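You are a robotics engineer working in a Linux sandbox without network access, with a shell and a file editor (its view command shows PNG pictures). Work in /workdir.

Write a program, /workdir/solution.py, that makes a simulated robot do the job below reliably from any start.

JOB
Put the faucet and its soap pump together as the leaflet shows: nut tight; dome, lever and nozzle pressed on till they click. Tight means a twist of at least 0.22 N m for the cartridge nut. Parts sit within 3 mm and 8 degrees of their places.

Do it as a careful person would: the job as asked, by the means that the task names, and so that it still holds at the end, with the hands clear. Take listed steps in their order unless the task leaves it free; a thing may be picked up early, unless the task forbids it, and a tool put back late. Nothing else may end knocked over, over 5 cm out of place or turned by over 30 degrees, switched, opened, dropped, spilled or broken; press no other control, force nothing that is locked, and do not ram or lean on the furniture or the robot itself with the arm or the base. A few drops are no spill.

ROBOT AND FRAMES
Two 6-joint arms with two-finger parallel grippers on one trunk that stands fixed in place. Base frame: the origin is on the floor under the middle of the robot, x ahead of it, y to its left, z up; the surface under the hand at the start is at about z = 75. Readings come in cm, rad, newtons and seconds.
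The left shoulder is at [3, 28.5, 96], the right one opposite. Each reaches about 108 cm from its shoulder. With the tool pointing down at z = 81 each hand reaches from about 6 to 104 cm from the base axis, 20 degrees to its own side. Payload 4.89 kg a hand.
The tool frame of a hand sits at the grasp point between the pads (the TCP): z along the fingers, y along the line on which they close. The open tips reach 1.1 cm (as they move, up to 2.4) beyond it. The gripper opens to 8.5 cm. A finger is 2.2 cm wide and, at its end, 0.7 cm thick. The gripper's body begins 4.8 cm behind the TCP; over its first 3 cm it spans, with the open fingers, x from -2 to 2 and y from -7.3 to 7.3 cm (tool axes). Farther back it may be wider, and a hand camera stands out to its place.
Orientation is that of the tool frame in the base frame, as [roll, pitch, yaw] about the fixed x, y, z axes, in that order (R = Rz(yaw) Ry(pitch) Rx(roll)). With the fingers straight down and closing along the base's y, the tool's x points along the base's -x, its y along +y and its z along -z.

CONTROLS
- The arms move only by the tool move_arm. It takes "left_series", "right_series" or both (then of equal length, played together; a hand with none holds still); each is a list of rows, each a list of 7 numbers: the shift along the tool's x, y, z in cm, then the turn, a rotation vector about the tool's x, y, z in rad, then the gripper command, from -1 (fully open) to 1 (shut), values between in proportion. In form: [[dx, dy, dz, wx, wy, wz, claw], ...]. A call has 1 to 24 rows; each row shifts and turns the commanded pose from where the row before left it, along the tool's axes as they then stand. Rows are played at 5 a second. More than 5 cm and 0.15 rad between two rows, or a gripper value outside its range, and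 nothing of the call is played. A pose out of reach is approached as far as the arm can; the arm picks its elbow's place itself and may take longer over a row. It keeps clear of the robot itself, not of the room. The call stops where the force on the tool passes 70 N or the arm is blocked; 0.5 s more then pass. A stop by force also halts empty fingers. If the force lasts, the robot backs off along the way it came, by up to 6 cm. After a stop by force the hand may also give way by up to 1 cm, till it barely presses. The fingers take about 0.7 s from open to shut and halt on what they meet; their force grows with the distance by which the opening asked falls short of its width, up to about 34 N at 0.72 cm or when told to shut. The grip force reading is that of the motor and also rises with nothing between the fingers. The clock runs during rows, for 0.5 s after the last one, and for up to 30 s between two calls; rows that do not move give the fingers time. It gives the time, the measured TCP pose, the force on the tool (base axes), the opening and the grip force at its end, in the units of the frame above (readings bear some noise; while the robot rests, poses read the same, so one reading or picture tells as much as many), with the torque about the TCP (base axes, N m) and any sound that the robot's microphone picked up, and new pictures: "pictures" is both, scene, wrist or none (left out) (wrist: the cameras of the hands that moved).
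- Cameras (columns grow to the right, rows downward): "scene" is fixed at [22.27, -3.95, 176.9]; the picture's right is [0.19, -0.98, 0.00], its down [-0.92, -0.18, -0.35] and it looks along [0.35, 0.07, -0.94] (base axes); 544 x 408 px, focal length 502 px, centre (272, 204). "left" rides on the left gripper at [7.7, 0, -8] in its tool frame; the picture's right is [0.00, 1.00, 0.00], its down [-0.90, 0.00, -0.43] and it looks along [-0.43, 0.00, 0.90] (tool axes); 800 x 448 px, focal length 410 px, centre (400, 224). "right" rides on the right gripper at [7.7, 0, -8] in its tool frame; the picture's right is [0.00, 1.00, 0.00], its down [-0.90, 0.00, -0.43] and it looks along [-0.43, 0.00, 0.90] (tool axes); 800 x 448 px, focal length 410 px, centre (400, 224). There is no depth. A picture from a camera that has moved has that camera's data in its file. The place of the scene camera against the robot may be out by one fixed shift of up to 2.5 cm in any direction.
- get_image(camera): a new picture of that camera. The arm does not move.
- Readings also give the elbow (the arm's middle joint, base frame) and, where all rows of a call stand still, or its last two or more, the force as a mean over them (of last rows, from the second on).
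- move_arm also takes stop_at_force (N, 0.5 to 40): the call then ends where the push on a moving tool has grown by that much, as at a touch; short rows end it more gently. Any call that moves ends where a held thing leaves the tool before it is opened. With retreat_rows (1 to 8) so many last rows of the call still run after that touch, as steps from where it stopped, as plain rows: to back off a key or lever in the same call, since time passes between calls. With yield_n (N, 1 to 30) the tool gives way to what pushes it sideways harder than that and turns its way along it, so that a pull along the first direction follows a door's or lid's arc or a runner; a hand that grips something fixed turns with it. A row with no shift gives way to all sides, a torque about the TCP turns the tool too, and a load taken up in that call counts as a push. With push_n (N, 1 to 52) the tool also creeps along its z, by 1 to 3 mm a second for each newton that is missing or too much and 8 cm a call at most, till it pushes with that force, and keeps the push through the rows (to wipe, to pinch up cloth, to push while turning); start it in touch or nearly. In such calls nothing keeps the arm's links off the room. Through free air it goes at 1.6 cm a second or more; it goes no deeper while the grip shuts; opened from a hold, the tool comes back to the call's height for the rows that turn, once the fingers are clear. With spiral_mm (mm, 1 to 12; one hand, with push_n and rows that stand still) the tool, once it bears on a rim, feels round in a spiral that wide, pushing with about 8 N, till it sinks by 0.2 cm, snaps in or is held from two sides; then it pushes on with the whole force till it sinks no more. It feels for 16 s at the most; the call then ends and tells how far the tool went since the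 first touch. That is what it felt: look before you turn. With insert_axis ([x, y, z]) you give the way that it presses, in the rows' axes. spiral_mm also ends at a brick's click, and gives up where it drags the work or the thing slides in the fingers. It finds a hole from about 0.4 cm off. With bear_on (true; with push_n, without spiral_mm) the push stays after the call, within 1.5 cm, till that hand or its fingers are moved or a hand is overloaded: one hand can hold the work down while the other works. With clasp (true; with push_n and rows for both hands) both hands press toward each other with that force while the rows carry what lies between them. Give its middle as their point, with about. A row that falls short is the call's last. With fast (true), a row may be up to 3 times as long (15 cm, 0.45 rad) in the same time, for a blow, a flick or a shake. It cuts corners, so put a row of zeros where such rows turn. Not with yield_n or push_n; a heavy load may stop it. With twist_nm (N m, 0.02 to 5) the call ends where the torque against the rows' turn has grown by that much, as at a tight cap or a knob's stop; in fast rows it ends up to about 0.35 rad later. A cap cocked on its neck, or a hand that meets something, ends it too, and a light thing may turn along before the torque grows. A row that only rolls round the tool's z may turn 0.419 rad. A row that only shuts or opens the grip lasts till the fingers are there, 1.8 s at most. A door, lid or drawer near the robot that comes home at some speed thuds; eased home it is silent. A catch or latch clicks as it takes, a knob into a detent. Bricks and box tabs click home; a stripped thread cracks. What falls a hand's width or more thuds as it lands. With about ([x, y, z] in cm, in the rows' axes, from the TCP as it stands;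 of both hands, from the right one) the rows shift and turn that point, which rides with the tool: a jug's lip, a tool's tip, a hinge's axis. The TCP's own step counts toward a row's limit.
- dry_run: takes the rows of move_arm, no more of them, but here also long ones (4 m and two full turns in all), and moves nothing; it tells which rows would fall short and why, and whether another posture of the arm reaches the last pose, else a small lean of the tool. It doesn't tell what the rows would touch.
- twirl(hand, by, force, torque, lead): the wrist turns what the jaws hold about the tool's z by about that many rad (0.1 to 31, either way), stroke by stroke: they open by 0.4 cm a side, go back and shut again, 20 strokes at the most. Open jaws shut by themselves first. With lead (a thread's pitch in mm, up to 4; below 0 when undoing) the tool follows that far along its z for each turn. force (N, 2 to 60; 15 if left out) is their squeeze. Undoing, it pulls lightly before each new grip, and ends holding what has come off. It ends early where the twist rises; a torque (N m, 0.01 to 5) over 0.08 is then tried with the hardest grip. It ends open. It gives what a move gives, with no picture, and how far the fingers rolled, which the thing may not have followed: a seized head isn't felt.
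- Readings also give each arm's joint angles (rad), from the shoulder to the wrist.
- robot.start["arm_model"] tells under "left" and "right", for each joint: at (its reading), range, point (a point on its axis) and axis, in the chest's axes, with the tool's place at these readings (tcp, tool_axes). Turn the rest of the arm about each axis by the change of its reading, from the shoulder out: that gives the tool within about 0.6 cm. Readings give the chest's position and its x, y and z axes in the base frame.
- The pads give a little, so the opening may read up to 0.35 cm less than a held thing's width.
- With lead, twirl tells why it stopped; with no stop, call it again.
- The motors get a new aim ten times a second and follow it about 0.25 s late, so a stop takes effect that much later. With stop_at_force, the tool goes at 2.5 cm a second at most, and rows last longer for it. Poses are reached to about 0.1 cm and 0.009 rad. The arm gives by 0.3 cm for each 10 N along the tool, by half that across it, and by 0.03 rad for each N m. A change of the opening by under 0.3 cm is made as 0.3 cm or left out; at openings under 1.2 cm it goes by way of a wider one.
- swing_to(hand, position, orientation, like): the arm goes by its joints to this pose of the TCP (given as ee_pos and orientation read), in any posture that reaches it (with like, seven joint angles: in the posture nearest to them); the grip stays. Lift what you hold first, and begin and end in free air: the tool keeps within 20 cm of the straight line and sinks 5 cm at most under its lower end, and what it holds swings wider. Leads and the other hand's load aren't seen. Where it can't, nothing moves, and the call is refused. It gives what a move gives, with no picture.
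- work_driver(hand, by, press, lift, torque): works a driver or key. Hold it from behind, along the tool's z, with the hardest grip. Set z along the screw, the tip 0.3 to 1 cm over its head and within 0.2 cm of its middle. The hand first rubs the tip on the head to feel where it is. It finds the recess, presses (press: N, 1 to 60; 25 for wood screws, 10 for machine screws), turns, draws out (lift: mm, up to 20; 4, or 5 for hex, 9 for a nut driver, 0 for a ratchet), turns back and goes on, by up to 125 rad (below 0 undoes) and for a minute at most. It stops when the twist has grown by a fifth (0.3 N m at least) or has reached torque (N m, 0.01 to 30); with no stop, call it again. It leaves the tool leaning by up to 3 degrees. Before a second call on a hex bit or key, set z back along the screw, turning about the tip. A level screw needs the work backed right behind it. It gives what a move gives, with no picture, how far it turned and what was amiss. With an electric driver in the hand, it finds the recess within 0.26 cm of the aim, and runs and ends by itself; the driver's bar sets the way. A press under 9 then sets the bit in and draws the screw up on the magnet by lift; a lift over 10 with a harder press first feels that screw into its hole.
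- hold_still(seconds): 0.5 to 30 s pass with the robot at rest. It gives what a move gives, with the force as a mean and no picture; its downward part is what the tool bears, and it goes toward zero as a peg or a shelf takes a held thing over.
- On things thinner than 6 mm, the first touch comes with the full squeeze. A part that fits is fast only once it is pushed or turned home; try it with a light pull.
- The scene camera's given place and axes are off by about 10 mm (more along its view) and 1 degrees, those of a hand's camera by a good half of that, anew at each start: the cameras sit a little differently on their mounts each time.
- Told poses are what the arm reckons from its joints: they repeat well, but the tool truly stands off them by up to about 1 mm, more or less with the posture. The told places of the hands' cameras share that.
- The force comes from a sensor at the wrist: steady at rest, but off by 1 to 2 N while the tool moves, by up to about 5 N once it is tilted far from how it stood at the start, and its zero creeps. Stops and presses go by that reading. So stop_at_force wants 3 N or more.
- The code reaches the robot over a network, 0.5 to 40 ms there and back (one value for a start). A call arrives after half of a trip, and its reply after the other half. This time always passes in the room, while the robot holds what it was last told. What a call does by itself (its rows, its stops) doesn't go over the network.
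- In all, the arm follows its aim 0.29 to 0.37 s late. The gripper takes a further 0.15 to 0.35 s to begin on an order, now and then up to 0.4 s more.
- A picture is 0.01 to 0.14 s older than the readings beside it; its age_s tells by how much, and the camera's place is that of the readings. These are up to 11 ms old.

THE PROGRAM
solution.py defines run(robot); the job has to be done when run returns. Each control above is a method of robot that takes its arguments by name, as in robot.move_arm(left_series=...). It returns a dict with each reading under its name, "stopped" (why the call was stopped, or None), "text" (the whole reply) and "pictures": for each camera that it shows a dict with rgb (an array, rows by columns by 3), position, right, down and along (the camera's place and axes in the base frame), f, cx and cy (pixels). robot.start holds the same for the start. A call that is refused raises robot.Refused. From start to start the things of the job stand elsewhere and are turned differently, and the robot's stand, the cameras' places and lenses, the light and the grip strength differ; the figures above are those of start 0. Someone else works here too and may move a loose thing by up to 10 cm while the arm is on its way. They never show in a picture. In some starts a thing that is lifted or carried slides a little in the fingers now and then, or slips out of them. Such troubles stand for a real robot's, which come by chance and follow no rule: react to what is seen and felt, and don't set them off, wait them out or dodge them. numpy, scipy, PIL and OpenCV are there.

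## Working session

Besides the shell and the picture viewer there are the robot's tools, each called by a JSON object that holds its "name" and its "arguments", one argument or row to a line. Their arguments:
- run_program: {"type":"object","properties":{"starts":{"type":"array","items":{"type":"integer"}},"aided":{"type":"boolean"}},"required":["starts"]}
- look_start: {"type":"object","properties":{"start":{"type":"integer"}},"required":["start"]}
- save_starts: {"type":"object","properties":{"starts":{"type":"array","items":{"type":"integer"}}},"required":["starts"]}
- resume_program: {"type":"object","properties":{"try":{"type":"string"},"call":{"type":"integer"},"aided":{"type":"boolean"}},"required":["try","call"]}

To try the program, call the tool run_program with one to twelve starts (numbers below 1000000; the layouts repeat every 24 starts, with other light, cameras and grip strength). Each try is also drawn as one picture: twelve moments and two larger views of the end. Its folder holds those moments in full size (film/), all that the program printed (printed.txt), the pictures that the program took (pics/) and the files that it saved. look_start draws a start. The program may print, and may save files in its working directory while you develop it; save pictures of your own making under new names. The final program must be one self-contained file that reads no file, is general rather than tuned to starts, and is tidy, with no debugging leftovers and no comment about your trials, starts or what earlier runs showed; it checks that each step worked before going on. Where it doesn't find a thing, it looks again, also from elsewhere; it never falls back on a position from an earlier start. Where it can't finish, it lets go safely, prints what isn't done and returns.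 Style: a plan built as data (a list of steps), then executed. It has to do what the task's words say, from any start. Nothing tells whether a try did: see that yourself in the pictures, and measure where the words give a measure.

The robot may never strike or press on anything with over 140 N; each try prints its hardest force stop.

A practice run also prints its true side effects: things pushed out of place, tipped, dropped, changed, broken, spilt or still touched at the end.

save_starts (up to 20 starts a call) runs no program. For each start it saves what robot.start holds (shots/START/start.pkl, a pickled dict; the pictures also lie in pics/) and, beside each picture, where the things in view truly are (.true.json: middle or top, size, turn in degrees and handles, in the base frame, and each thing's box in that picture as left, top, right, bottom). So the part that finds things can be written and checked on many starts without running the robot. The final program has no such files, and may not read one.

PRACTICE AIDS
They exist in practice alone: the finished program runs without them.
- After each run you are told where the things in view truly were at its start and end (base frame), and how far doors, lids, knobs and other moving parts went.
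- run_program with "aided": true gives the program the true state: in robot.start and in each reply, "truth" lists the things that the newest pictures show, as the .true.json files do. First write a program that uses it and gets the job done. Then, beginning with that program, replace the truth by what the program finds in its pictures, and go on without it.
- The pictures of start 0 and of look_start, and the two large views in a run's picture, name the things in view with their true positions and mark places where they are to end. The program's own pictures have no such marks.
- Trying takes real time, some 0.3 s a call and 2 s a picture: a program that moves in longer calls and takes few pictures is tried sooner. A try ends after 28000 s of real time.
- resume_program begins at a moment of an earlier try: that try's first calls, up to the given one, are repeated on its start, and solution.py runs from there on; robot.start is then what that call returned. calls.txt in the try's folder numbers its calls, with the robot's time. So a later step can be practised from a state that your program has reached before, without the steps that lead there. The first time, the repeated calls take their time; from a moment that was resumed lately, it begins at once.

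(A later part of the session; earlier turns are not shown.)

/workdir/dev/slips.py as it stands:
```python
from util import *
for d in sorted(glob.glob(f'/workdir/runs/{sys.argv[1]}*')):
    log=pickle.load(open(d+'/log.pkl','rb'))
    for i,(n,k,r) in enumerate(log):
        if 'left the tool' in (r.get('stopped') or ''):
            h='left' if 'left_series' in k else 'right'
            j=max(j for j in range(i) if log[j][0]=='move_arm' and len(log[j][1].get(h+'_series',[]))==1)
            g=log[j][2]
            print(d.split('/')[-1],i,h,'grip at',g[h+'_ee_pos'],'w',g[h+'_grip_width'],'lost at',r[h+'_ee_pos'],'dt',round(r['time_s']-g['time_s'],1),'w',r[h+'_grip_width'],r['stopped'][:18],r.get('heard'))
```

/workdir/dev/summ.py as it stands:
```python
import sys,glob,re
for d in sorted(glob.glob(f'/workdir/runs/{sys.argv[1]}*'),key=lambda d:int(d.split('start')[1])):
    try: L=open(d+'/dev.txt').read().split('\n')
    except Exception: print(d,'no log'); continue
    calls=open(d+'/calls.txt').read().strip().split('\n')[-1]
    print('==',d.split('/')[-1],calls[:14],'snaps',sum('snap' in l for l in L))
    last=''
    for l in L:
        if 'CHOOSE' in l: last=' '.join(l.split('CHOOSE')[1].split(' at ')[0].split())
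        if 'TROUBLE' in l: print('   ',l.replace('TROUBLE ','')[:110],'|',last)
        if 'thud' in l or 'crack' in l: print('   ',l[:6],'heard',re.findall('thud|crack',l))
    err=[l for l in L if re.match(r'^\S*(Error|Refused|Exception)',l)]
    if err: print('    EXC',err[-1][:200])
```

```bash
cd /workdir; ls; ls runs | tail -5; cat build.sh; ./build.sh; wc -l solution.py
```

```text
__pycache__
build.sh
dev
pics
runs
shots
solution.py
start0
tmp
028_start55
028_start56
028_start57
028_start58
028_start59
#!/bin/sh
# dev build: ./build.sh ; final build: ./build.sh final
cd /workdir; if [ "$1" = final ]; then cat dev/p[0-9]_*.py > solution.py; else cat dev/p[0-9]_*.py dev/rec.py > solution.py; fi; python -m py_compile solution.py
2085 solution.py
```

{"name": "run_program", "arguments": {
  "starts": [52,76,79,74,81,82]
}}

```text
start 52: the program ran to its end; ended at 759 s after 292 calls; force stops 0; side effects: none; picture: runs/029_start52/film.png
truly, at the start (base frame, cm): bearing ring middle [42.5, -6.0, 75.4], turned 70.0 degrees; bearing ring middle [79.4, -40.5, 75.4], turned 85.0 degrees; swivel spout middle [43.7, 2.5, 76.9], turned 134.0 degrees; faucet cartridge middle [44.0, -34.1, 78.2], turned -148.0 degrees; soap pump middle [72.6, 27.3, 77.9], turned 166.0 degrees; cartridge nut middle [47.8, -24.3, 75.9], turned -63.0 degrees; dome cover middle [64.2, -28.3, 76.3], turned -96.0 degrees; faucet lever middle [80.6, -28.5, 76.9], turned 69.0 degrees; pump nozzle middle [52.1, 26.3, 76.2], turned 58.0 degrees; pump block middle [62.0, 25.5, 76.0], turned -90.0 degrees; spout rest middle [56.0, 15.5, 77.5], turned -90.0 degrees; kick board clip middle [58.8, -45.5, 75.7], turned -90.0 degrees; oak kick board middle [53.0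, -54.9, 80.4], turned -180.0 degrees; kick board clip middle [45.8, -45.5, 75.7], turned -90.0 degrees; faucet leaflet middle [83.4, 0.9, 88.3], turned -87.0 degrees
truly, at the end (base frame, cm): bearing ring middle [56.5, -1.5, 88.7], turned 69.0 degrees; bearing ring middle [56.5, -1.5, 83.2], turned 117.0 degrees; swivel spout middle [49.1, -1.5, 87.6], turned -90.0 degrees; soap pump middle [56.5, -12.5, 83.1], turned 134.0 degrees; dome cover middle [56.5, -1.5, 90.4], turned -60.0 degrees; faucet lever middle [53.4, -1.4, 94.0], turned -91.0 degrees; pump nozzle middle [54.2, -12.5, 85.8], turned -91.0 degrees; oak kick board middle [53.0, -54.9, 80.4], turned -180.0 degrees; kick board clip middle [45.8, -45.5, 75.7], turned -90.0 degrees; kick board clip middle [58.8, -45.5, 75.7], turned -90.0 degrees; board rest middle [53.0, -54.2, 76.3], turned 180.0 degrees; pump block middle [62.0, 25.5, 76.0], turned -90.0 degrees
The faucet and its soap pump are assembled.

start 76: the program ran to its end; ended at 985 s after 370 calls; force stops 0; side effects: none; picture: runs/029_start76/film.png
truly, at the start (base frame, cm): bearing ring middle [42.5, -6.0, 75.4], turned 70.0 degrees; bearing ring middle [79.4, -40.5, 75.4], turned 85.0 degrees; swivel spout middle [43.7, 2.5, 76.9], turned 134.0 degrees; faucet cartridge middle [44.0, -34.1, 78.2], turned -148.0 degrees; soap pump middle [72.6, 27.3, 77.9], turned 166.0 degrees; cartridge nut middle [47.8, -24.3, 75.9], turned -63.0 degrees; dome cover middle [64.2, -28.3, 76.3], turned -96.0 degrees; faucet lever middle [80.6, -28.5, 76.9], turned 69.0 degrees; pump nozzle middle [52.1, 26.3, 76.2], turned 58.0 degrees; pump block middle [62.0, 25.5, 76.0], turned -90.0 degrees; spout rest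 middle [56.0, 15.5, 77.5], turned -90.0 degrees; kick board clip middle [45.8, -45.5, 75.7], turned -90.0 degrees; kick board clip middle [58.8, -45.5, 75.7], turned -90.0 degrees; oak kick board middle [53.0, -54.9, 80.4], turned -180.0 degrees; faucet leaflet middle [83.4, 0.9, 88.3], turned -87.0 degrees; board rest middle [53.0, -54.2, 76.3], turned 180.0 degrees
truly, at the end (base frame, cm): bearing ring middle [56.5, -1.5, 88.7], turned 69.0 degrees; bearing ring middle [56.5, -1.5, 83.2], turned 118.0 degrees; swivel spout middle [49.1, -1.5, 87.6], turned -90.0 degrees; soap pump middle [56.5, -12.4, 83.1], turned 159.0 degrees; dome cover middle [56.5, -1.5, 90.4], turned -60.0 degrees; faucet lever middle [53.3, -1.5, 94.0], turned -90.0 degrees; pump nozzle middle [54.2, -12.3, 85.8], turned -94.0 degrees; oak kick board middle [53.0, -54.9, 80.4], turned -180.0 degrees; kick board clip middle [45.8, -45.5, 75.7], turned -90.0 degrees; kick board clip middle [58.8, -45.5, 75.7], turned -90.0 degrees; board rest middle [53.0, -54.2, 76.3], turned 180.0 degrees; pump block middle [62.0, 25.5, 76.0], turned -90.0 degrees
The faucet and its soap pump are assembled.

start 79: the program ran to its end; ended at 881 s after 331 calls; force stops 0; side effects: none; picture: runs/029_start79/film.png
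truly, at the start (base frame, cm): bearing ring middle [62.0, -2.1, 75.4], turned 142.0 degrees; bearing ring middle [64.1, -25.0, 75.4], turned -138.0 degrees; swivel spout middle [63.0, 1.0, 77.9], turned 7.0 degrees; faucet cartridge middle [54.7, -21.2, 78.2], turned 11.0 degrees; soap pump middle [66.6, 32.9, 77.9], turned -111.0 degrees; cartridge nut middle [79.2, -16.5, 75.9], turned -73.0 degrees; dome cover middle [83.3, 5.8, 76.3], turned 121.0 degrees; faucet lever middle [89.2, -28.4, 76.9], turned -35.0 degrees; pump nozzle middle [53.0, 15.4, 76.2], turned -12.0 degrees; kick board clip middle [60.8, -40.5, 75.7], turned -90.0 degrees; spout rest middle [71.0, 20.5, 77.5], turned -90.0 degrees; oak kick board middle [68.0, -49.9, 80.4], turned -180.0 degrees; kick board clip middle [73.8, -40.5, 75.7], turned -90.0 degrees
truly, at the end (base frame, cm): bearing ring middle [71.5, 3.5, 88.7], turned 114.0 degrees; bearing ring middle [71.5, 3.5, 83.2], turned -108.0 degrees; swivel spout middle [64.1, 3.6, 87.6], turned -91.0 degrees; soap pump middle [71.5, -7.5, 83.1], turned -116.0 degrees; dome cover middle [71.5, 3.5, 90.4], turned 120.0 degrees; faucet lever middle [68.3, 3.5, 94.0], turned -90.0 degrees; pump nozzle middle [69.2, -7.4, 85.8], turned -92.0 degrees; oak kick board middle [68.0, -49.9, 80.4], turned -180.0 degrees; kick board clip middle [60.8, -40.5, 75.7], turned -90.0 degrees; board rest middle [68.0, -49.2, 76.3], turned 180.0 degrees; kick board clip middle [73.8, -40.5, 75.7], turned -90.0 degrees
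The faucet and its soap pump are assembled.

start 74: the program ran to its end; ended at 839 s after 317 calls; force stops 0; side effects: none; picture: runs/029_start74/film.png
truly, at the start (base frame, cm): bearing ring middle [82.4, 7.3, 75.4], turned 26.0 degrees; bearing ring middle [93.3, 24.4, 75.4], turned -3.0 degrees; swivel spout middle [86.9, 5.4, 77.9], turned 139.0 degrees; faucet cartridge middle [77.6, 29.6, 78.2], turned 85.0 degrees; soap pump middle [65.7, 0.2, 77.9], turned -133.0 degrees; cartridge nut middle [85.5, 28.8, 75.9], turned 57.0 degrees; dome cover middle [63.7, 23.6, 76.3], turned -22.0 degrees; faucet lever middle [73.8, 38.4, 76.9], turned 108.0 degrees; pump nozzle middle [80.4, -21.0, 76.2], turned 160.0 degrees; faucet leaflet middle [45.2, 0.1, 88.3], turned 91.0 degrees; pump block middle [68.0, -20.5, 76.0], turned 90.0 degrees; spout rest middle [74.0, -10.5, 77.5], turned 90.0 degrees
truly, at the end (base frame, cm): bearing ring middle [73.5, 6.5, 88.7], turned 62.0 degrees; bearing ring middle [73.5, 6.5, 83.2], turned -4.0 degrees; swivel spout middle [80.9, 6.4, 87.6], turned 89.0 degrees; soap pump middle [73.5, 17.5, 83.1], turned -119.0 degrees; dome cover middle [73.5, 6.5, 90.4], turned -15.0 degrees; faucet lever middle [76.7, 6.5, 94.0], turned 90.0 degrees; pump nozzle middle [75.8, 17.6, 85.8], turned 91.0 degrees; kick board clip middle [71.2, 50.5, 75.7], turned 90.0 degrees; oak kick board middle [77.0, 59.9, 80.4], turned 0.0 degrees; plinth leaflet middle [46.1, 80.5, 88.3], turned 90.0 degrees
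The faucet and its soap pump are assembled.

start 81: the program ran to its end; ended at 871 s after 305 calls; force stops 0; side effects: none; picture: runs/029_start81/film.png
truly, at the start (base frame, cm): bearing ring middle [63.3, 5.8, 75.4], turned 120.0 degrees; bearing ring middle [81.8, 7.3, 75.4], turned 48.0 degrees; swivel spout middle [81.8, -15.5, 78.6], turned 123.0 degrees; faucet cartridge middle [95.2, -3.8, 78.2], turned -18.0 degrees; soap pump middle [79.3, -30.2, 77.9], turned -136.0 degrees; cartridge nut middle [81.7, 33.0, 75.9], turned -120.0 degrees; dome cover middle [63.6, 29.1, 76.3], turned -66.0 degrees; faucet lever middle [75.1, 20.7, 76.9], turned 80.0 degrees; pump nozzle middle [65.6, -9.0, 76.2], turned 59.0 degrees; faucet leaflet middle [45.3, -1.6, 88.3], turned 90.0 degrees; pump block middle [68.0, -30.5, 76.0], turned 90.0 degrees; spout rest middle [74.4, -20.6, 77.5], turned 95.0 degrees
truly, at the end (base frame, cm): bearing ring middle [73.5, -3.5, 83.2], turned 118.0 degrees; swivel spout middle [80.9, -3.5, 87.6], turned 90.0 degrees; soap pump middle [73.5, 7.4, 83.1], turned -101.0 degrees; dome cover middle [73.5, -3.5, 90.4], turned -91.0 degrees; faucet lever middle [76.7, -3.6, 94.0], turned 89.0 degrees; pump nozzle middle [75.8, 7.3, 85.8], turned 86.0 degrees; plinth leaflet middle [46.1, 70.5, 88.3], turned 90.0 degrees; oak kick board middle [77.0, 49.9, 80.4], turned 0.0 degrees; kick board clip middle [71.2, 40.5, 75.7], turned 90.0 degrees; pump block middle [68.0, -30.5, 76.0], turned 90.0 degrees; board rest middle [77.0, 49.2, 76.3], turned 0.0 degrees
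The faucet and its soap pump are assembled.

start 82: the program ran to its end; ended at 1386 s after 448 calls; force stops 0; side effects: none; picture: runs/029_start82/film.png
truly, at the start (base frame, cm): bearing ring middle [46.0, -9.1, 75.4], turned -55.0 degrees; bearing ring middle [94.0, -33.2, 75.4], turned 48.0 degrees; swivel spout middle [58.7, 3.6, 78.3], turned 165.0 degrees; faucet cartridge middle [73.3, -20.3, 78.2], turned 87.0 degrees; soap pump middle [76.9, 11.0, 77.9], turned -51.0 degrees; cartridge nut middle [54.3, -29.2, 75.9], turned -68.0 degrees; dome cover middle [56.5, -19.1, 76.3], turned 93.0 degrees; faucet lever middle [72.0, -30.6, 76.9], turned 90.0 degrees; pump nozzle middle [52.1, 20.2, 76.2], turned 150.0 degrees; pump block middle [72.0, 20.5, 76.0], turned -90.0 degrees; spout rest middle [58.4, 5.6, 77.5], turned -58.0 degrees
truly, at the end (base frame, cm): bearing ring middle [66.5, -6.5, 83.2], turned -54.0 degrees; bearing ring middle [66.5, -6.5, 88.7], turned 78.0 degrees; swivel spout middle [59.1, -6.6, 87.6], turned -90.0 degrees; soap pump middle [66.5, -17.4, 83.1], turned -31.0 degrees; dome cover middle [66.5, -6.5, 90.4], turned 121.0 degrees; faucet lever middle [63.3, -6.5, 94.0], turned -91.0 degrees; pump nozzle middle [64.2, -17.6, 85.8], turned -87.0 degrees; oak kick board middle [63.0, -59.9, 80.4], turned -180.0 degrees; kick board clip middle [55.8, -50.5, 75.7], turned -90.0 degrees; board rest middle [63.0, -59.2, 76.3], turned 180.0 degrees; kick board clip middle [68.8, -50.5, 75.7], turned -90.0 degrees
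The faucet and its soap pump are assembled.
```

```bash
cd /workdir; python dev/summ.py 029; python dev/slips.py 029; grep -v "  fit" runs/029_start82/dev.txt | cut -c1-170 | head -120
```

```text
== 029_start52 292 758.5 s mo snaps 3
    [53] the part slipped out of the fingers | bearing ring right cost 3.4
== 029_start74 317 838.8 s mo snaps 3
    [96] the part slipped out of the fingers | bearing ring left cost 6.2
== 029_start76 370 985.4 s mo snaps 3
    [128] the cartridge or something near it lies differently than it seemed | cartridge right cost 2.3
    [134] the cartridge or something near it lies differently than it seemed | cartridge right cost 3.1
    [147] the part slipped out of the fingers | cartridge right cost 2.8
    [183] the cartridge or something near it lies differently than it seemed | cartridge right cost 2.6
    [190] the cartridge or something near it lies differently than it seemed | cartridge right cost 3.1
    [197] the cartridge is not where it was | cartridge right cost 3.0
    [234] the part slipped out of the fingers | cartridge nut right cost 2.5
== 029_start79 331 881.2 s mo snaps 3
    [141] the cartridge is not where it was | cartridge right cost 3.3
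    [207] the dome is no longer between the fingers | dome left cost 3.6
== 029_start81 305 871.5 s mo snaps 3
== 029_start82 448 1386.2 s m snaps 3
    [122] the cartridge or something near it lies differently than it seemed | cartridge right cost 9.2
    [130] the cartridge or something near it lies differently than it seemed | cartridge right cost 9.7
    [137] the cartridge is not where it was | cartridge right cost 10.5
    [163] the cartridge or something near it lies differently than it seemed | cartridge right cost 10.9
    [170] the cartridge is not where it was | cartridge right cost 11.8
    [222] the cartridge or something near it lies differently than it seemed | cartridge right cost 3.7
    [229] the cartridge or something near it lies differently than it seemed | cartridge right cost 3.1
    [235] the cartridge or something near it lies differently than it seemed | cartridge right cost 3.7
    [242] the cartridge is not where it was | cartridge right cost 4.1
    [255] the cartridge is not where it was | cartridge right cost 4.4
    [319] the dome is no longer between the fingers | dome right cost 2.8
029_start52 53 right grip at [79.45, -40.43, 77.27] w 5.16 lost at [76.27, -35.13, 80.82] dt 4.0 w 1.48 stopped in row 7 ( None
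029_start74 96 left grip at [82.47, 7.29, 77.21] w 5.07 lost at [81.45, 7.51, 87.02] dt 3.6 w 2.41 stopped in row 6 ( None
029_start76 147 right grip at [44.09, -34.23, 81.22] w 2.16 lost at [47.82, -24.5, 84.62] dt 4.6 w 0.0 stopped in row 10  None
029_start76 234 right grip at [47.85, -24.27, 77.54] w 4.88 lost at [48.7, -21.85, 85.25] dt 4.1 w 0.77 stopped in row 7 ( None
[0] STEP find the deck and the parts 0
[44] STEP lower bearing ring over the body 0
[44] CHOOSE bearing ring right cost 3.0 at [45.97 -9.12 75.  ] open 1.4 grip 0 slant 0.0 goal [67. -7. 83.] 0.0 spin -165.0 slide [0. 0.] cpu 1.6
[48] move_arm r 12 {'stop_at_force': 5.0} pos [45.94, -9.1, 78.82] F [0.1, 0.2, 0.4] w 6.51 0.0 
[49] move_arm r 5 {'stop_at_force': 5.0} pos [45.98, -9.08, 77.2] F [-0.2, 0.3, 0.0] w 6.51 0.0 
[51] move_arm r 1 {} pos [45.98, -9.09, 77.21] F [-0.4, 0.2, 0.2] w 5.17 27.9 
[57] move_arm r 3 {'stop_at_force': 5.0} pos [66.46, -6.51, 92.72] F [0.3, 0.0, 0.1] w 5.17 27.6 
[58] move_arm r 17 {'stop_at_force': 5.0} pos [66.52, -6.48, 85.98] F [0.3, 0.5, 0.8] w 5.17 27.8 stopped in row 17 (right hand): touch
[59] move_arm r 1 {} pos [66.52, -6.48, 85.98] F [0.7, 0.0, 0.1] w 6.07 0.0 
[61] STEP make room for the spout 0
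[61] STEP spout over the body 0
[61] CHOOSE spout right cost 12.6 at [56.59 -4.01 75.47] open 0.7 grip 0 slant 22.0 goal [67. -7. 84.] 0.0 spin -30.0 slide [0. 0.] cpu 1.7
[61] CHOOSE spout right cost 8.9 at [56.59 -4.01 75.47] open 1.4 grip 2 slant 2.0 goal [ 72. -42.  76.] 14.0 spin 180.0 slide [0. 0.] cpu 12.5
[65] move_arm r 13 {'stop_at_force': 5.0} pos [59.0, 4.63, 81.24] F [0.5, -0.1, 0.5] w 3.37 0.0 
[66] move_arm r 5 {'stop_at_force': 5.0} pos [58.93, 4.57, 79.79] F [0.2, 0.0, 0.1] w 3.37 0.0 
[68] move_arm r 1 {} pos [58.92, 4.58, 79.79] F [0.0, 0.1, 0.2] w 2.09 27.9 
[75] move_arm r 9 {'stop_at_force': 3.5} pos [81.56, -41.6, 79.68] F [0.9, -0.1, -2.0] w 2.09 27.9 stopped in row 7 (right hand): touch
[76] move_arm r 1 {} pos [81.55, -41.6, 79.67] F [0.6, -0.4, 0.2] w 2.99 0.1 
[83] EXAMINE spout at [ 80.38 -41.63  78.61] -> 0.62 [ 80.27 -41.73  77.68] lean 15.0 cpu 5
[83] CHOOSE spout right cost 4.2 at [ 72.32 -41.83  75.71] open 1.4 grip 0 slant 15.0 goal [67. -7. 84.] 0.0 spin 30.0 slide [0. 0.] cpu 0.3
[84] move_arm r 1 {} pos [80.55, -46.41, 94.71] F [0.5, 0.8, 0.2] w 6.51 0.0 
[89] move_arm r 13 {'stop_at_force': 5.0} pos [73.54, -41.81, 80.38] F [0.5, -0.3, 0.4] w 6.51 0.1 
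[90] move_arm r 5 {'stop_at_force': 5.0} pos [73.07, -41.74, 78.95] F [0.6, -0.2, 0.3] w 6.51 0.0 
[92] move_arm r 1 {} pos [73.07, -41.74, 78.96] F [0.9, -0.3, 0.4] w 5.04 27.7 
[98] move_arm r 3 {'stop_at_force': 5.0} pos [66.53, -6.55, 93.89] F [0.1, 0.0, -2.1] w 5.04 28.1 
[99] move_arm r 18 {'stop_at_force': 5.0} pos [66.55, -6.52, 87.05] F [0.2, 0.3, -2.1] w 5.04 27.3 stopped in row 18 (right hand): touch
[100] move_arm r 1 {} pos [66.55, -6.52, 87.06] F [0.2, 0.6, 0.0] w 6.01 0.0 
[102] STEP upper bearing ring over the body 0
[102] CHOOSE bearing ring right cost 3.3 at [ 94.07 -33.16  74.97] open 1.4 grip 0 slant 0.0 goal [67. -7. 88.] 0.0 spin 165.0 slide [0. 0.] cpu 0.2
[106] move_arm r 13 {'stop_at_force': 5.0} pos [93.98, -33.24, 78.7] F [0.1, 0.3, 0.1] w 6.6 0.0 
[107] move_arm r 5 {'stop_at_force': 5.0} pos [93.99, -33.23, 77.2] F [0.4, 0.5, 0.5] w 6.6 0.0 
[109] move_arm r 1 {} pos [93.99, -33.26, 77.21] F [-0.3, 0.2, 0.0] w 5.08 27.6 
[115] move_arm r 3 {'stop_at_force': 5.0} pos [66.62, -6.53, 92.67] F [0.3, 0.4, 0.3] w 5.08 27.9 
[116] move_arm r 7 {'stop_at_force': 5.0} pos [66.56, -6.45, 90.47] F [0.1, 0.6, 1.5] w 5.08 27.3 stopped in row 7 (right hand): touch
[117] move_arm r 1 {} pos [66.56, -6.45, 90.47] F [0.1, 0.6, 0.4] w 5.96 0.1 
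[119] STEP cartridge into the body, key in the slot 0
[119] CHOOSE cartridge right cost 9.2 at [ 73.12 -20.22  75.  ] open 1.4 grip 0 slant 0.0 goal [67. -7. 87.] 0.0 spin 135.0 slide [2.5 0. ] cpu 2.4
[122] TROUBLE the cartridge or something near it lies differently than it seemed
[127] CHOOSE cartridge right cost 9.7 at [ 73.18 -20.23  74.99] open 1.4 grip 0 slant 0.0 goal [67. -7. 87.] 0.0 spin -15.0 slide [2.5 0. ] cpu 2.4
[130] TROUBLE the cartridge or something near it lies differently than it seemed
[135] CHOOSE cartridge right cost 10.5 at [ 73.15 -20.22  75.01] open 1.4 grip 0 slant 15.0 goal [67. -7. 87.] 0.0 spin -75.0 slide [2.5 0. ] cpu 2.1
[137] TROUBLE the cartridge is not where it was
[147] EXAMINE cartridge at [ 73.38 -20.29  78.31] -> 0.56 [ 73.34 -20.27  78.22] lean 0.0 cpu 47
[154] EXAMINE cartridge at [66.27 -6.71 90.74] -> 0.13 [66.32 -6.54 90.1 ] lean 0.0 cpu 39
[161] EXAMINE cartridge at [ 58.6  -19.63  77.59] -> 0.13 [ 63.93 -18.02  85.38] lean 179.0 cpu 29
[161] CHOOSE cartridge right cost 10.9 at [ 73.16 -20.24  74.98] open 1.4 grip 0 slant 0.0 goal [67. -7. 87.] 0.0 spin -15.0 slide [2.5 0. ] cpu 1.8
[163] TROUBLE the cartridge or something near it lies differently than it seemed
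[168] CHOOSE cartridge right cost 11.8 at [ 73.14 -20.21  74.99] open 1.4 grip 0 slant 15.0 goal [67. -7. 87.] 0.0 spin -75.0 slide [2.5 0. ] cpu 2.1
[170] TROUBLE the cartridge is not where it was
[180] EXAMINE cartridge at [ 73.41 -20.29  78.36] -> 0.57 [ 73.35 -20.28  78.21] lean 0.0 cpu 35
[187] EXAMINE cartridge at [ 59.62 -40.59  78.19] -> 0.09 [ 63.21 -44.02  75.87] lean 89.0 cpu 23
[194] EXAMINE cartridge at [66.31 -6.76 90.74] -> 0.13 [66.26 -6.55 90.07] lean 0.0 cpu 40
[194] CHOOSE cartridge right cost 12.2 at [ 73.16 -20.25  74.97] open 1.4 grip 0 slant 0.0 goal [67. -7. 87.] 0.0 spin -15.0 slide [2.5 0. ] cpu 2.4
[194] CHOOSE cartridge right cost 9.5 at [ 73.16 -20.25  74.97] open 1.4 grip 1 slant 30.0 goal [ 62. -38.  75.] 0.0 spin -30.0 slide [ 2.17 -1.25] cpu 48.1
[198] move_arm r 13 {'stop_at_force': 5.0} pos [74.54, -21.13, 80.22] F [0.5, 0.0, 0.3] w 4.36 0.0 
[199] move_arm r 5 {'stop_at_force': 5.0} pos [73.88, -20.73, 78.92] F [0.5, 0.0, 0.4] w 4.36 0.1 
[201] move_arm r 1 {} pos [73.66, -21.27, 79.0] F [-7.4, -14.7, 5.2] w 2.93 27.8 
[205] move_arm r 1 {} pos [61.47, -38.92, 81.98] F [-0.5, 1.4, -0.4] w 2.93 27.8 
[211] move_arm r 9 {'stop_at_force': 3.5} pos [85.44, -33.9, 79.04] F [-0.1, 1.4, 1.0] w 2.88 27.5 stopped in row 9 (right hand): touch
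[212] move_arm r 1 {} pos [85.44, -33.9, 79.04] F [-0.3, 1.7, 0.2] w 3.81 0.0 
[220] EXAMINE cartridge at [ 86.39 -32.67  78.11] -> 0.65 [ 86.33 -33.05  78.17] lean 0.0 cpu 12
[220] CHOOSE cartridge right cost 3.7 at [ 86.3  -32.88  74.93] open 1.4 grip 0 slant 0.0 goal [67. -7. 87.] 0.0 spin 0.0 slide [0. 0.] cpu 0.2
[222] TROUBLE the cartridge or something near it lies differently than it seemed
[227] CHOOSE cartridge right cost 3.1 at [ 86.29 -32.84  74.91] open 1.4 grip 0 slant 0.0 goal [67. -7. 87.] 0.0 spin 0.0 slide [0. 0.] cpu 0.1
[229] TROUBLE the cartridge or something near it lies differently than it seemed
[233] CHOOSE cartridge right cost 3.7 at [ 86.31 -32.87  74.9 ] open 1.4 grip 0 slant 0.0 goal [67. -7. 87.] 0.0 spin 15.0 slide [0. 0.] cpu 0.2
[235] TROUBLE the cartridge or something near it lies differently than it seemed
[239] CHOOSE cartridge right cost 4.1 at [ 86.25 -32.9   74.89] open 1.4 grip 0 slant 0.0 goal [67. -7. 87.] 0.0 spin -45.0 slide [0. 0.] cpu 0.3
[242] TROUBLE the cartridge is not where it was
[253] EXAMINE cartridge at [ 86.35 -33.07  78.36] -> 0.64 [ 86.34 -33.06  78.21] lean 0.0 cpu 12
[253] CHOOSE cartridge right cost 4.4 at [ 86.32 -32.89  74.96] open 1.4 grip 0 slant 0.0 goal [67. -7. 87.] 0.0 spin 45.0 slide [0. 0.] cpu 0.2
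[255] TROUBLE the cartridge is not where it was
[266] EXAMINE cartridge at [ 86.34 -33.06  78.22] -> 0.64 [ 86.32 -33.04  78.23] lean 0.0 cpu 10
[266] CHOOSE cartridge right cost 5.2 at [ 86.3  -32.87  74.99] open 1.4 grip 0 slant 0.0 goal [67. -7. 87.] 0.0 spin 0.0 slide [0. 0.] cpu 0.4
[270] move_arm r 13 {'stop_at_force': 5.0} pos [86.24, -32.94, 82.7] F [-0.1, 0.7, 0.5] w 3.48 0.0 
[271] move_arm r 5 {'stop_at_force': 5.0} pos [86.28, -32.91, 81.24] F [0.1, 0.6, 0.2] w 3.48 0.0 
[273] move_arm r 1 {} pos [86.28, -32.91, 81.24] F [-0.1, 0.9, 0.1] w 2.2 27.6 
[279] move_arm r 3 {'stop_at_force': 5.0} pos [66.46, -6.55, 96.92] F [-0.4, 1.0, -0.3] w 2.2 28.0 
[280] move_arm r 10 {'stop_at_force': 5.0} pos [66.39, -6.51, 93.25] F [-0.7, 1.1, 0.7] w 2.2 28.4 stopped in row 10 (right hand): touch
[281] move_arm r 1 {} pos [66.39, -6.51, 93.24] F [-0.7, 0.9, 0.1] w 3.08 0.0 
[283] STEP cartridge nut screwed tight 0
[283] CHOOSE cartridge nut right cost 2.6 at [ 54.33 -29.23  74.96] open 1.4 grip 0 slant 0.0 goal [67. -7. 89.] 0.0 spin 180.0 slide [0. 0.] cpu 0.8
[284] move_arm r 1 {} pos [66.28, -6.5, 100.19] F [-0.2, 0.9, -0.2] w 6.27 0.0 
[288] move_arm r 13 {'stop_at_force': 5.0} pos [54.34, -29.19, 78.93] F [0.0, 0.9, 0.0] w 6.27 0.1 
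[289] move_arm r 5 {'stop_at_force': 5.0} pos [54.24, -29.19, 77.36] F [0.0, 1.0, 0.5] w 6.27 0.0 
[291] move_arm r 1 {} pos [54.24, -29.2, 77.35] F [-0.2, 1.0, 0.9] w 4.84 27.8 
[297] move_arm r 10 {'stop_at_force': 5.0} pos [66.49, -6.54, 93.12] F [0.1, 0.8, -0.3] w 4.84 27.7 
[298] move_arm r 6 {'stop_at_force': 5.0} pos [66.46, -6.51, 91.99] F [-0.3, 1.1, 0.6] w 4.84 27.8 stopped in row 5 (right hand): touch
[299] move_arm r 1 {} pos [66.46, -6.51, 91.99] F [-0.4, 1.2, 0.2] w 5.81 0.1 
[301] CHOOSE cartridge nut right cost 3.4 at [66.54 -6.51 89.56] open 1.4 grip 0 slant 0.0 goal [67. -7. 90.] 0.0 spin -150.0 slide [0. 0.] cpu 0.5
[305] move_arm r 13 {'stop_at_force': 5.0} pos [66.59, -6.47, 93.54] F [-0.8, 1.1, 0.6] w 6.27 0.0 
[306] move_arm r 5 {'stop_at_force': 5.0} pos [66.55, -6.59, 92.08] F [0.0, 0.9, 0.3] w 6.27 0.1 
[308] move_arm r 1 {} pos [66.48, -6.5, 92.11] F [0.4, 4.5, 2.2] w 4.84 27.7 
[309] twirl r 0 {'hand': 'right', 'by': 25.0, 'torque': 0.33, 'lead': 2.0, 'force': 25} pos [66.48, -6.52, 91.74] F [0.0, 1.2, 0.4] w 7.28 0.1 fingers rolled: 18.5 / stro
[310] twirl r 0 {'hand': 'right', 'by': 25.0, 'torque': 0.33, 'lead': 2.0, 'force': 25} pos [66.49, -6.52, 91.77] F [-0.5, 0.7, 0.0] w 7.19 0.0 fingers rolled: 0.489 / st
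[311] move_arm r 1 {} pos [66.49, -6.52, 91.77] F [-0.4, 0.7, 0.2] w 8.07 0.1 
[313] STEP dome pressed on 0
[313] CHOOSE dome right cost 2.8 at [ 56.57 -19.11  75.03] open 1.4 grip 0 slant 0.0 goal [67. -7. 89.] 0.0 spin -165.0 slide [0. 0.] cpu 0.7
[317] move_arm r 12 {'stop_at_force': 5.0} pos [56.64, -19.02, 78.94] F [0.0, 0.6, 0.1] w 7.08 0.1 
[318] move_arm r 5 {'stop_at_force': 5.0} pos [56.49, -19.2, 77.45] F [-0.9, 0.7, 0.4] w 7.08 0.0 
[319] TROUBLE the dome is no longer between the fingers
[330] EXAMINE dome at [ 52.39 -21.98  76.18] -> 0.58 [ 52.31 -21.98  76.33] lean 2.0 cpu 5
[337] EXAMINE dome at [69.94 -6.19 84.86] -> 0.36 [ 66.13 -11.1   85.07] lean 99.0 cpu 8
[344] EXAMINE dome at [ 66.23 -18.53  83.24] -> 0.27 [ 69.87 -16.93  84.26] lean 107.0 cpu 6
[344] CHOOSE dome right cost 2.8 at [ 52.26 -21.98  74.98] open 1.4 grip 0 slant 2.0 goal [67. -7. 89.] 0.0 spin -15.0 slide [0. 0.] cpu 0.8
[348] move_arm r 13 {'stop_at_force': 5.0} pos [52.38, -22.01, 78.8] F [-0.1, 0.8, 0.3] w 7.08 0.0 
[349] move_arm r 5 {'stop_at_force': 5.0} pos [52.37, -22.0, 77.42] F [0.0, 1.4, 0.5] w 7.08 0.2 
[351] move_arm r 1 {} pos [52.37, -22.0, 77.44] F [-0.3, 1.2, 3.2] w 5.68 27.9 
[357] move_arm r 9 {'stop_at_force': 5.0} pos [66.66, -6.53, 93.51] F [-0.5, 0.9, -0.2] w 5.68 27.4 
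[358] move_arm r 7 {'stop_at_force': 5.0} pos [66.62, -6.43, 91.66] F [-0.9, 0.9, 2.1] w 5.68 27.5 stopped in row 7 (right hand): touch
[359] move_arm r 12 {'push_n': 22, 'insert_axis': [-0.03799085532693703, 0.0015915031594452116, 0.9992768195196069]} pos [66.72, -6.41, 90.8] F [-0.8, -0.7, 17.5] w 5.68 
[360] move_arm r 1 {} pos [66.71, -6.42, 90.81] F [0.0, 1.0, 0.2] w 6.56 0.0 
[364] move_arm r 1 {} pos [66.92, -6.37, 97.82] F [-0.4, 0.9, -0.3] w 2.55 0.2 
[366] move_arm r 9 {'stop_at_force': 5.0} pos [66.57, -6.47, 94.27] F [-0.5, 1.2, 0.9] w 2.55 0.2 stopped in row 9 (right hand): touch
[367] move_arm r 12 {'push_n': 24, 'insert_axis': [0.004999979166692708, -0.0004073413071220473, 0.9999874170615309]} pos [66.57, -6.47, 94.14] F [-4.2, -0.9, 24.5] w 2.6
[370] STEP lever pressed on 0
[370] CHOOSE lever right cost 3.9 at [ 68.95 -30.59  74.97] open 1.4 grip 0 slant 0.0 goal [67. -7. 92.] 0.0 spin 30.0 slide [0. 0.] cpu 0.2
[375] move_arm r 13 {'stop_at_force': 5.0} pos [68.88, -30.53, 79.31] F [-0.5, 1.1, 0.1] w 5.17 0.0 
[376] move_arm r 5 {'stop_at_force': 5.0} pos [68.99, -30.65, 77.8] F [-0.4, 1.1, 0.3] w 5.17 0.1 
[378] move_arm r 1 {} pos [68.99, -30.65, 77.81] F [-0.4, 0.9, 0.2] w 3.76 27.9 
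```

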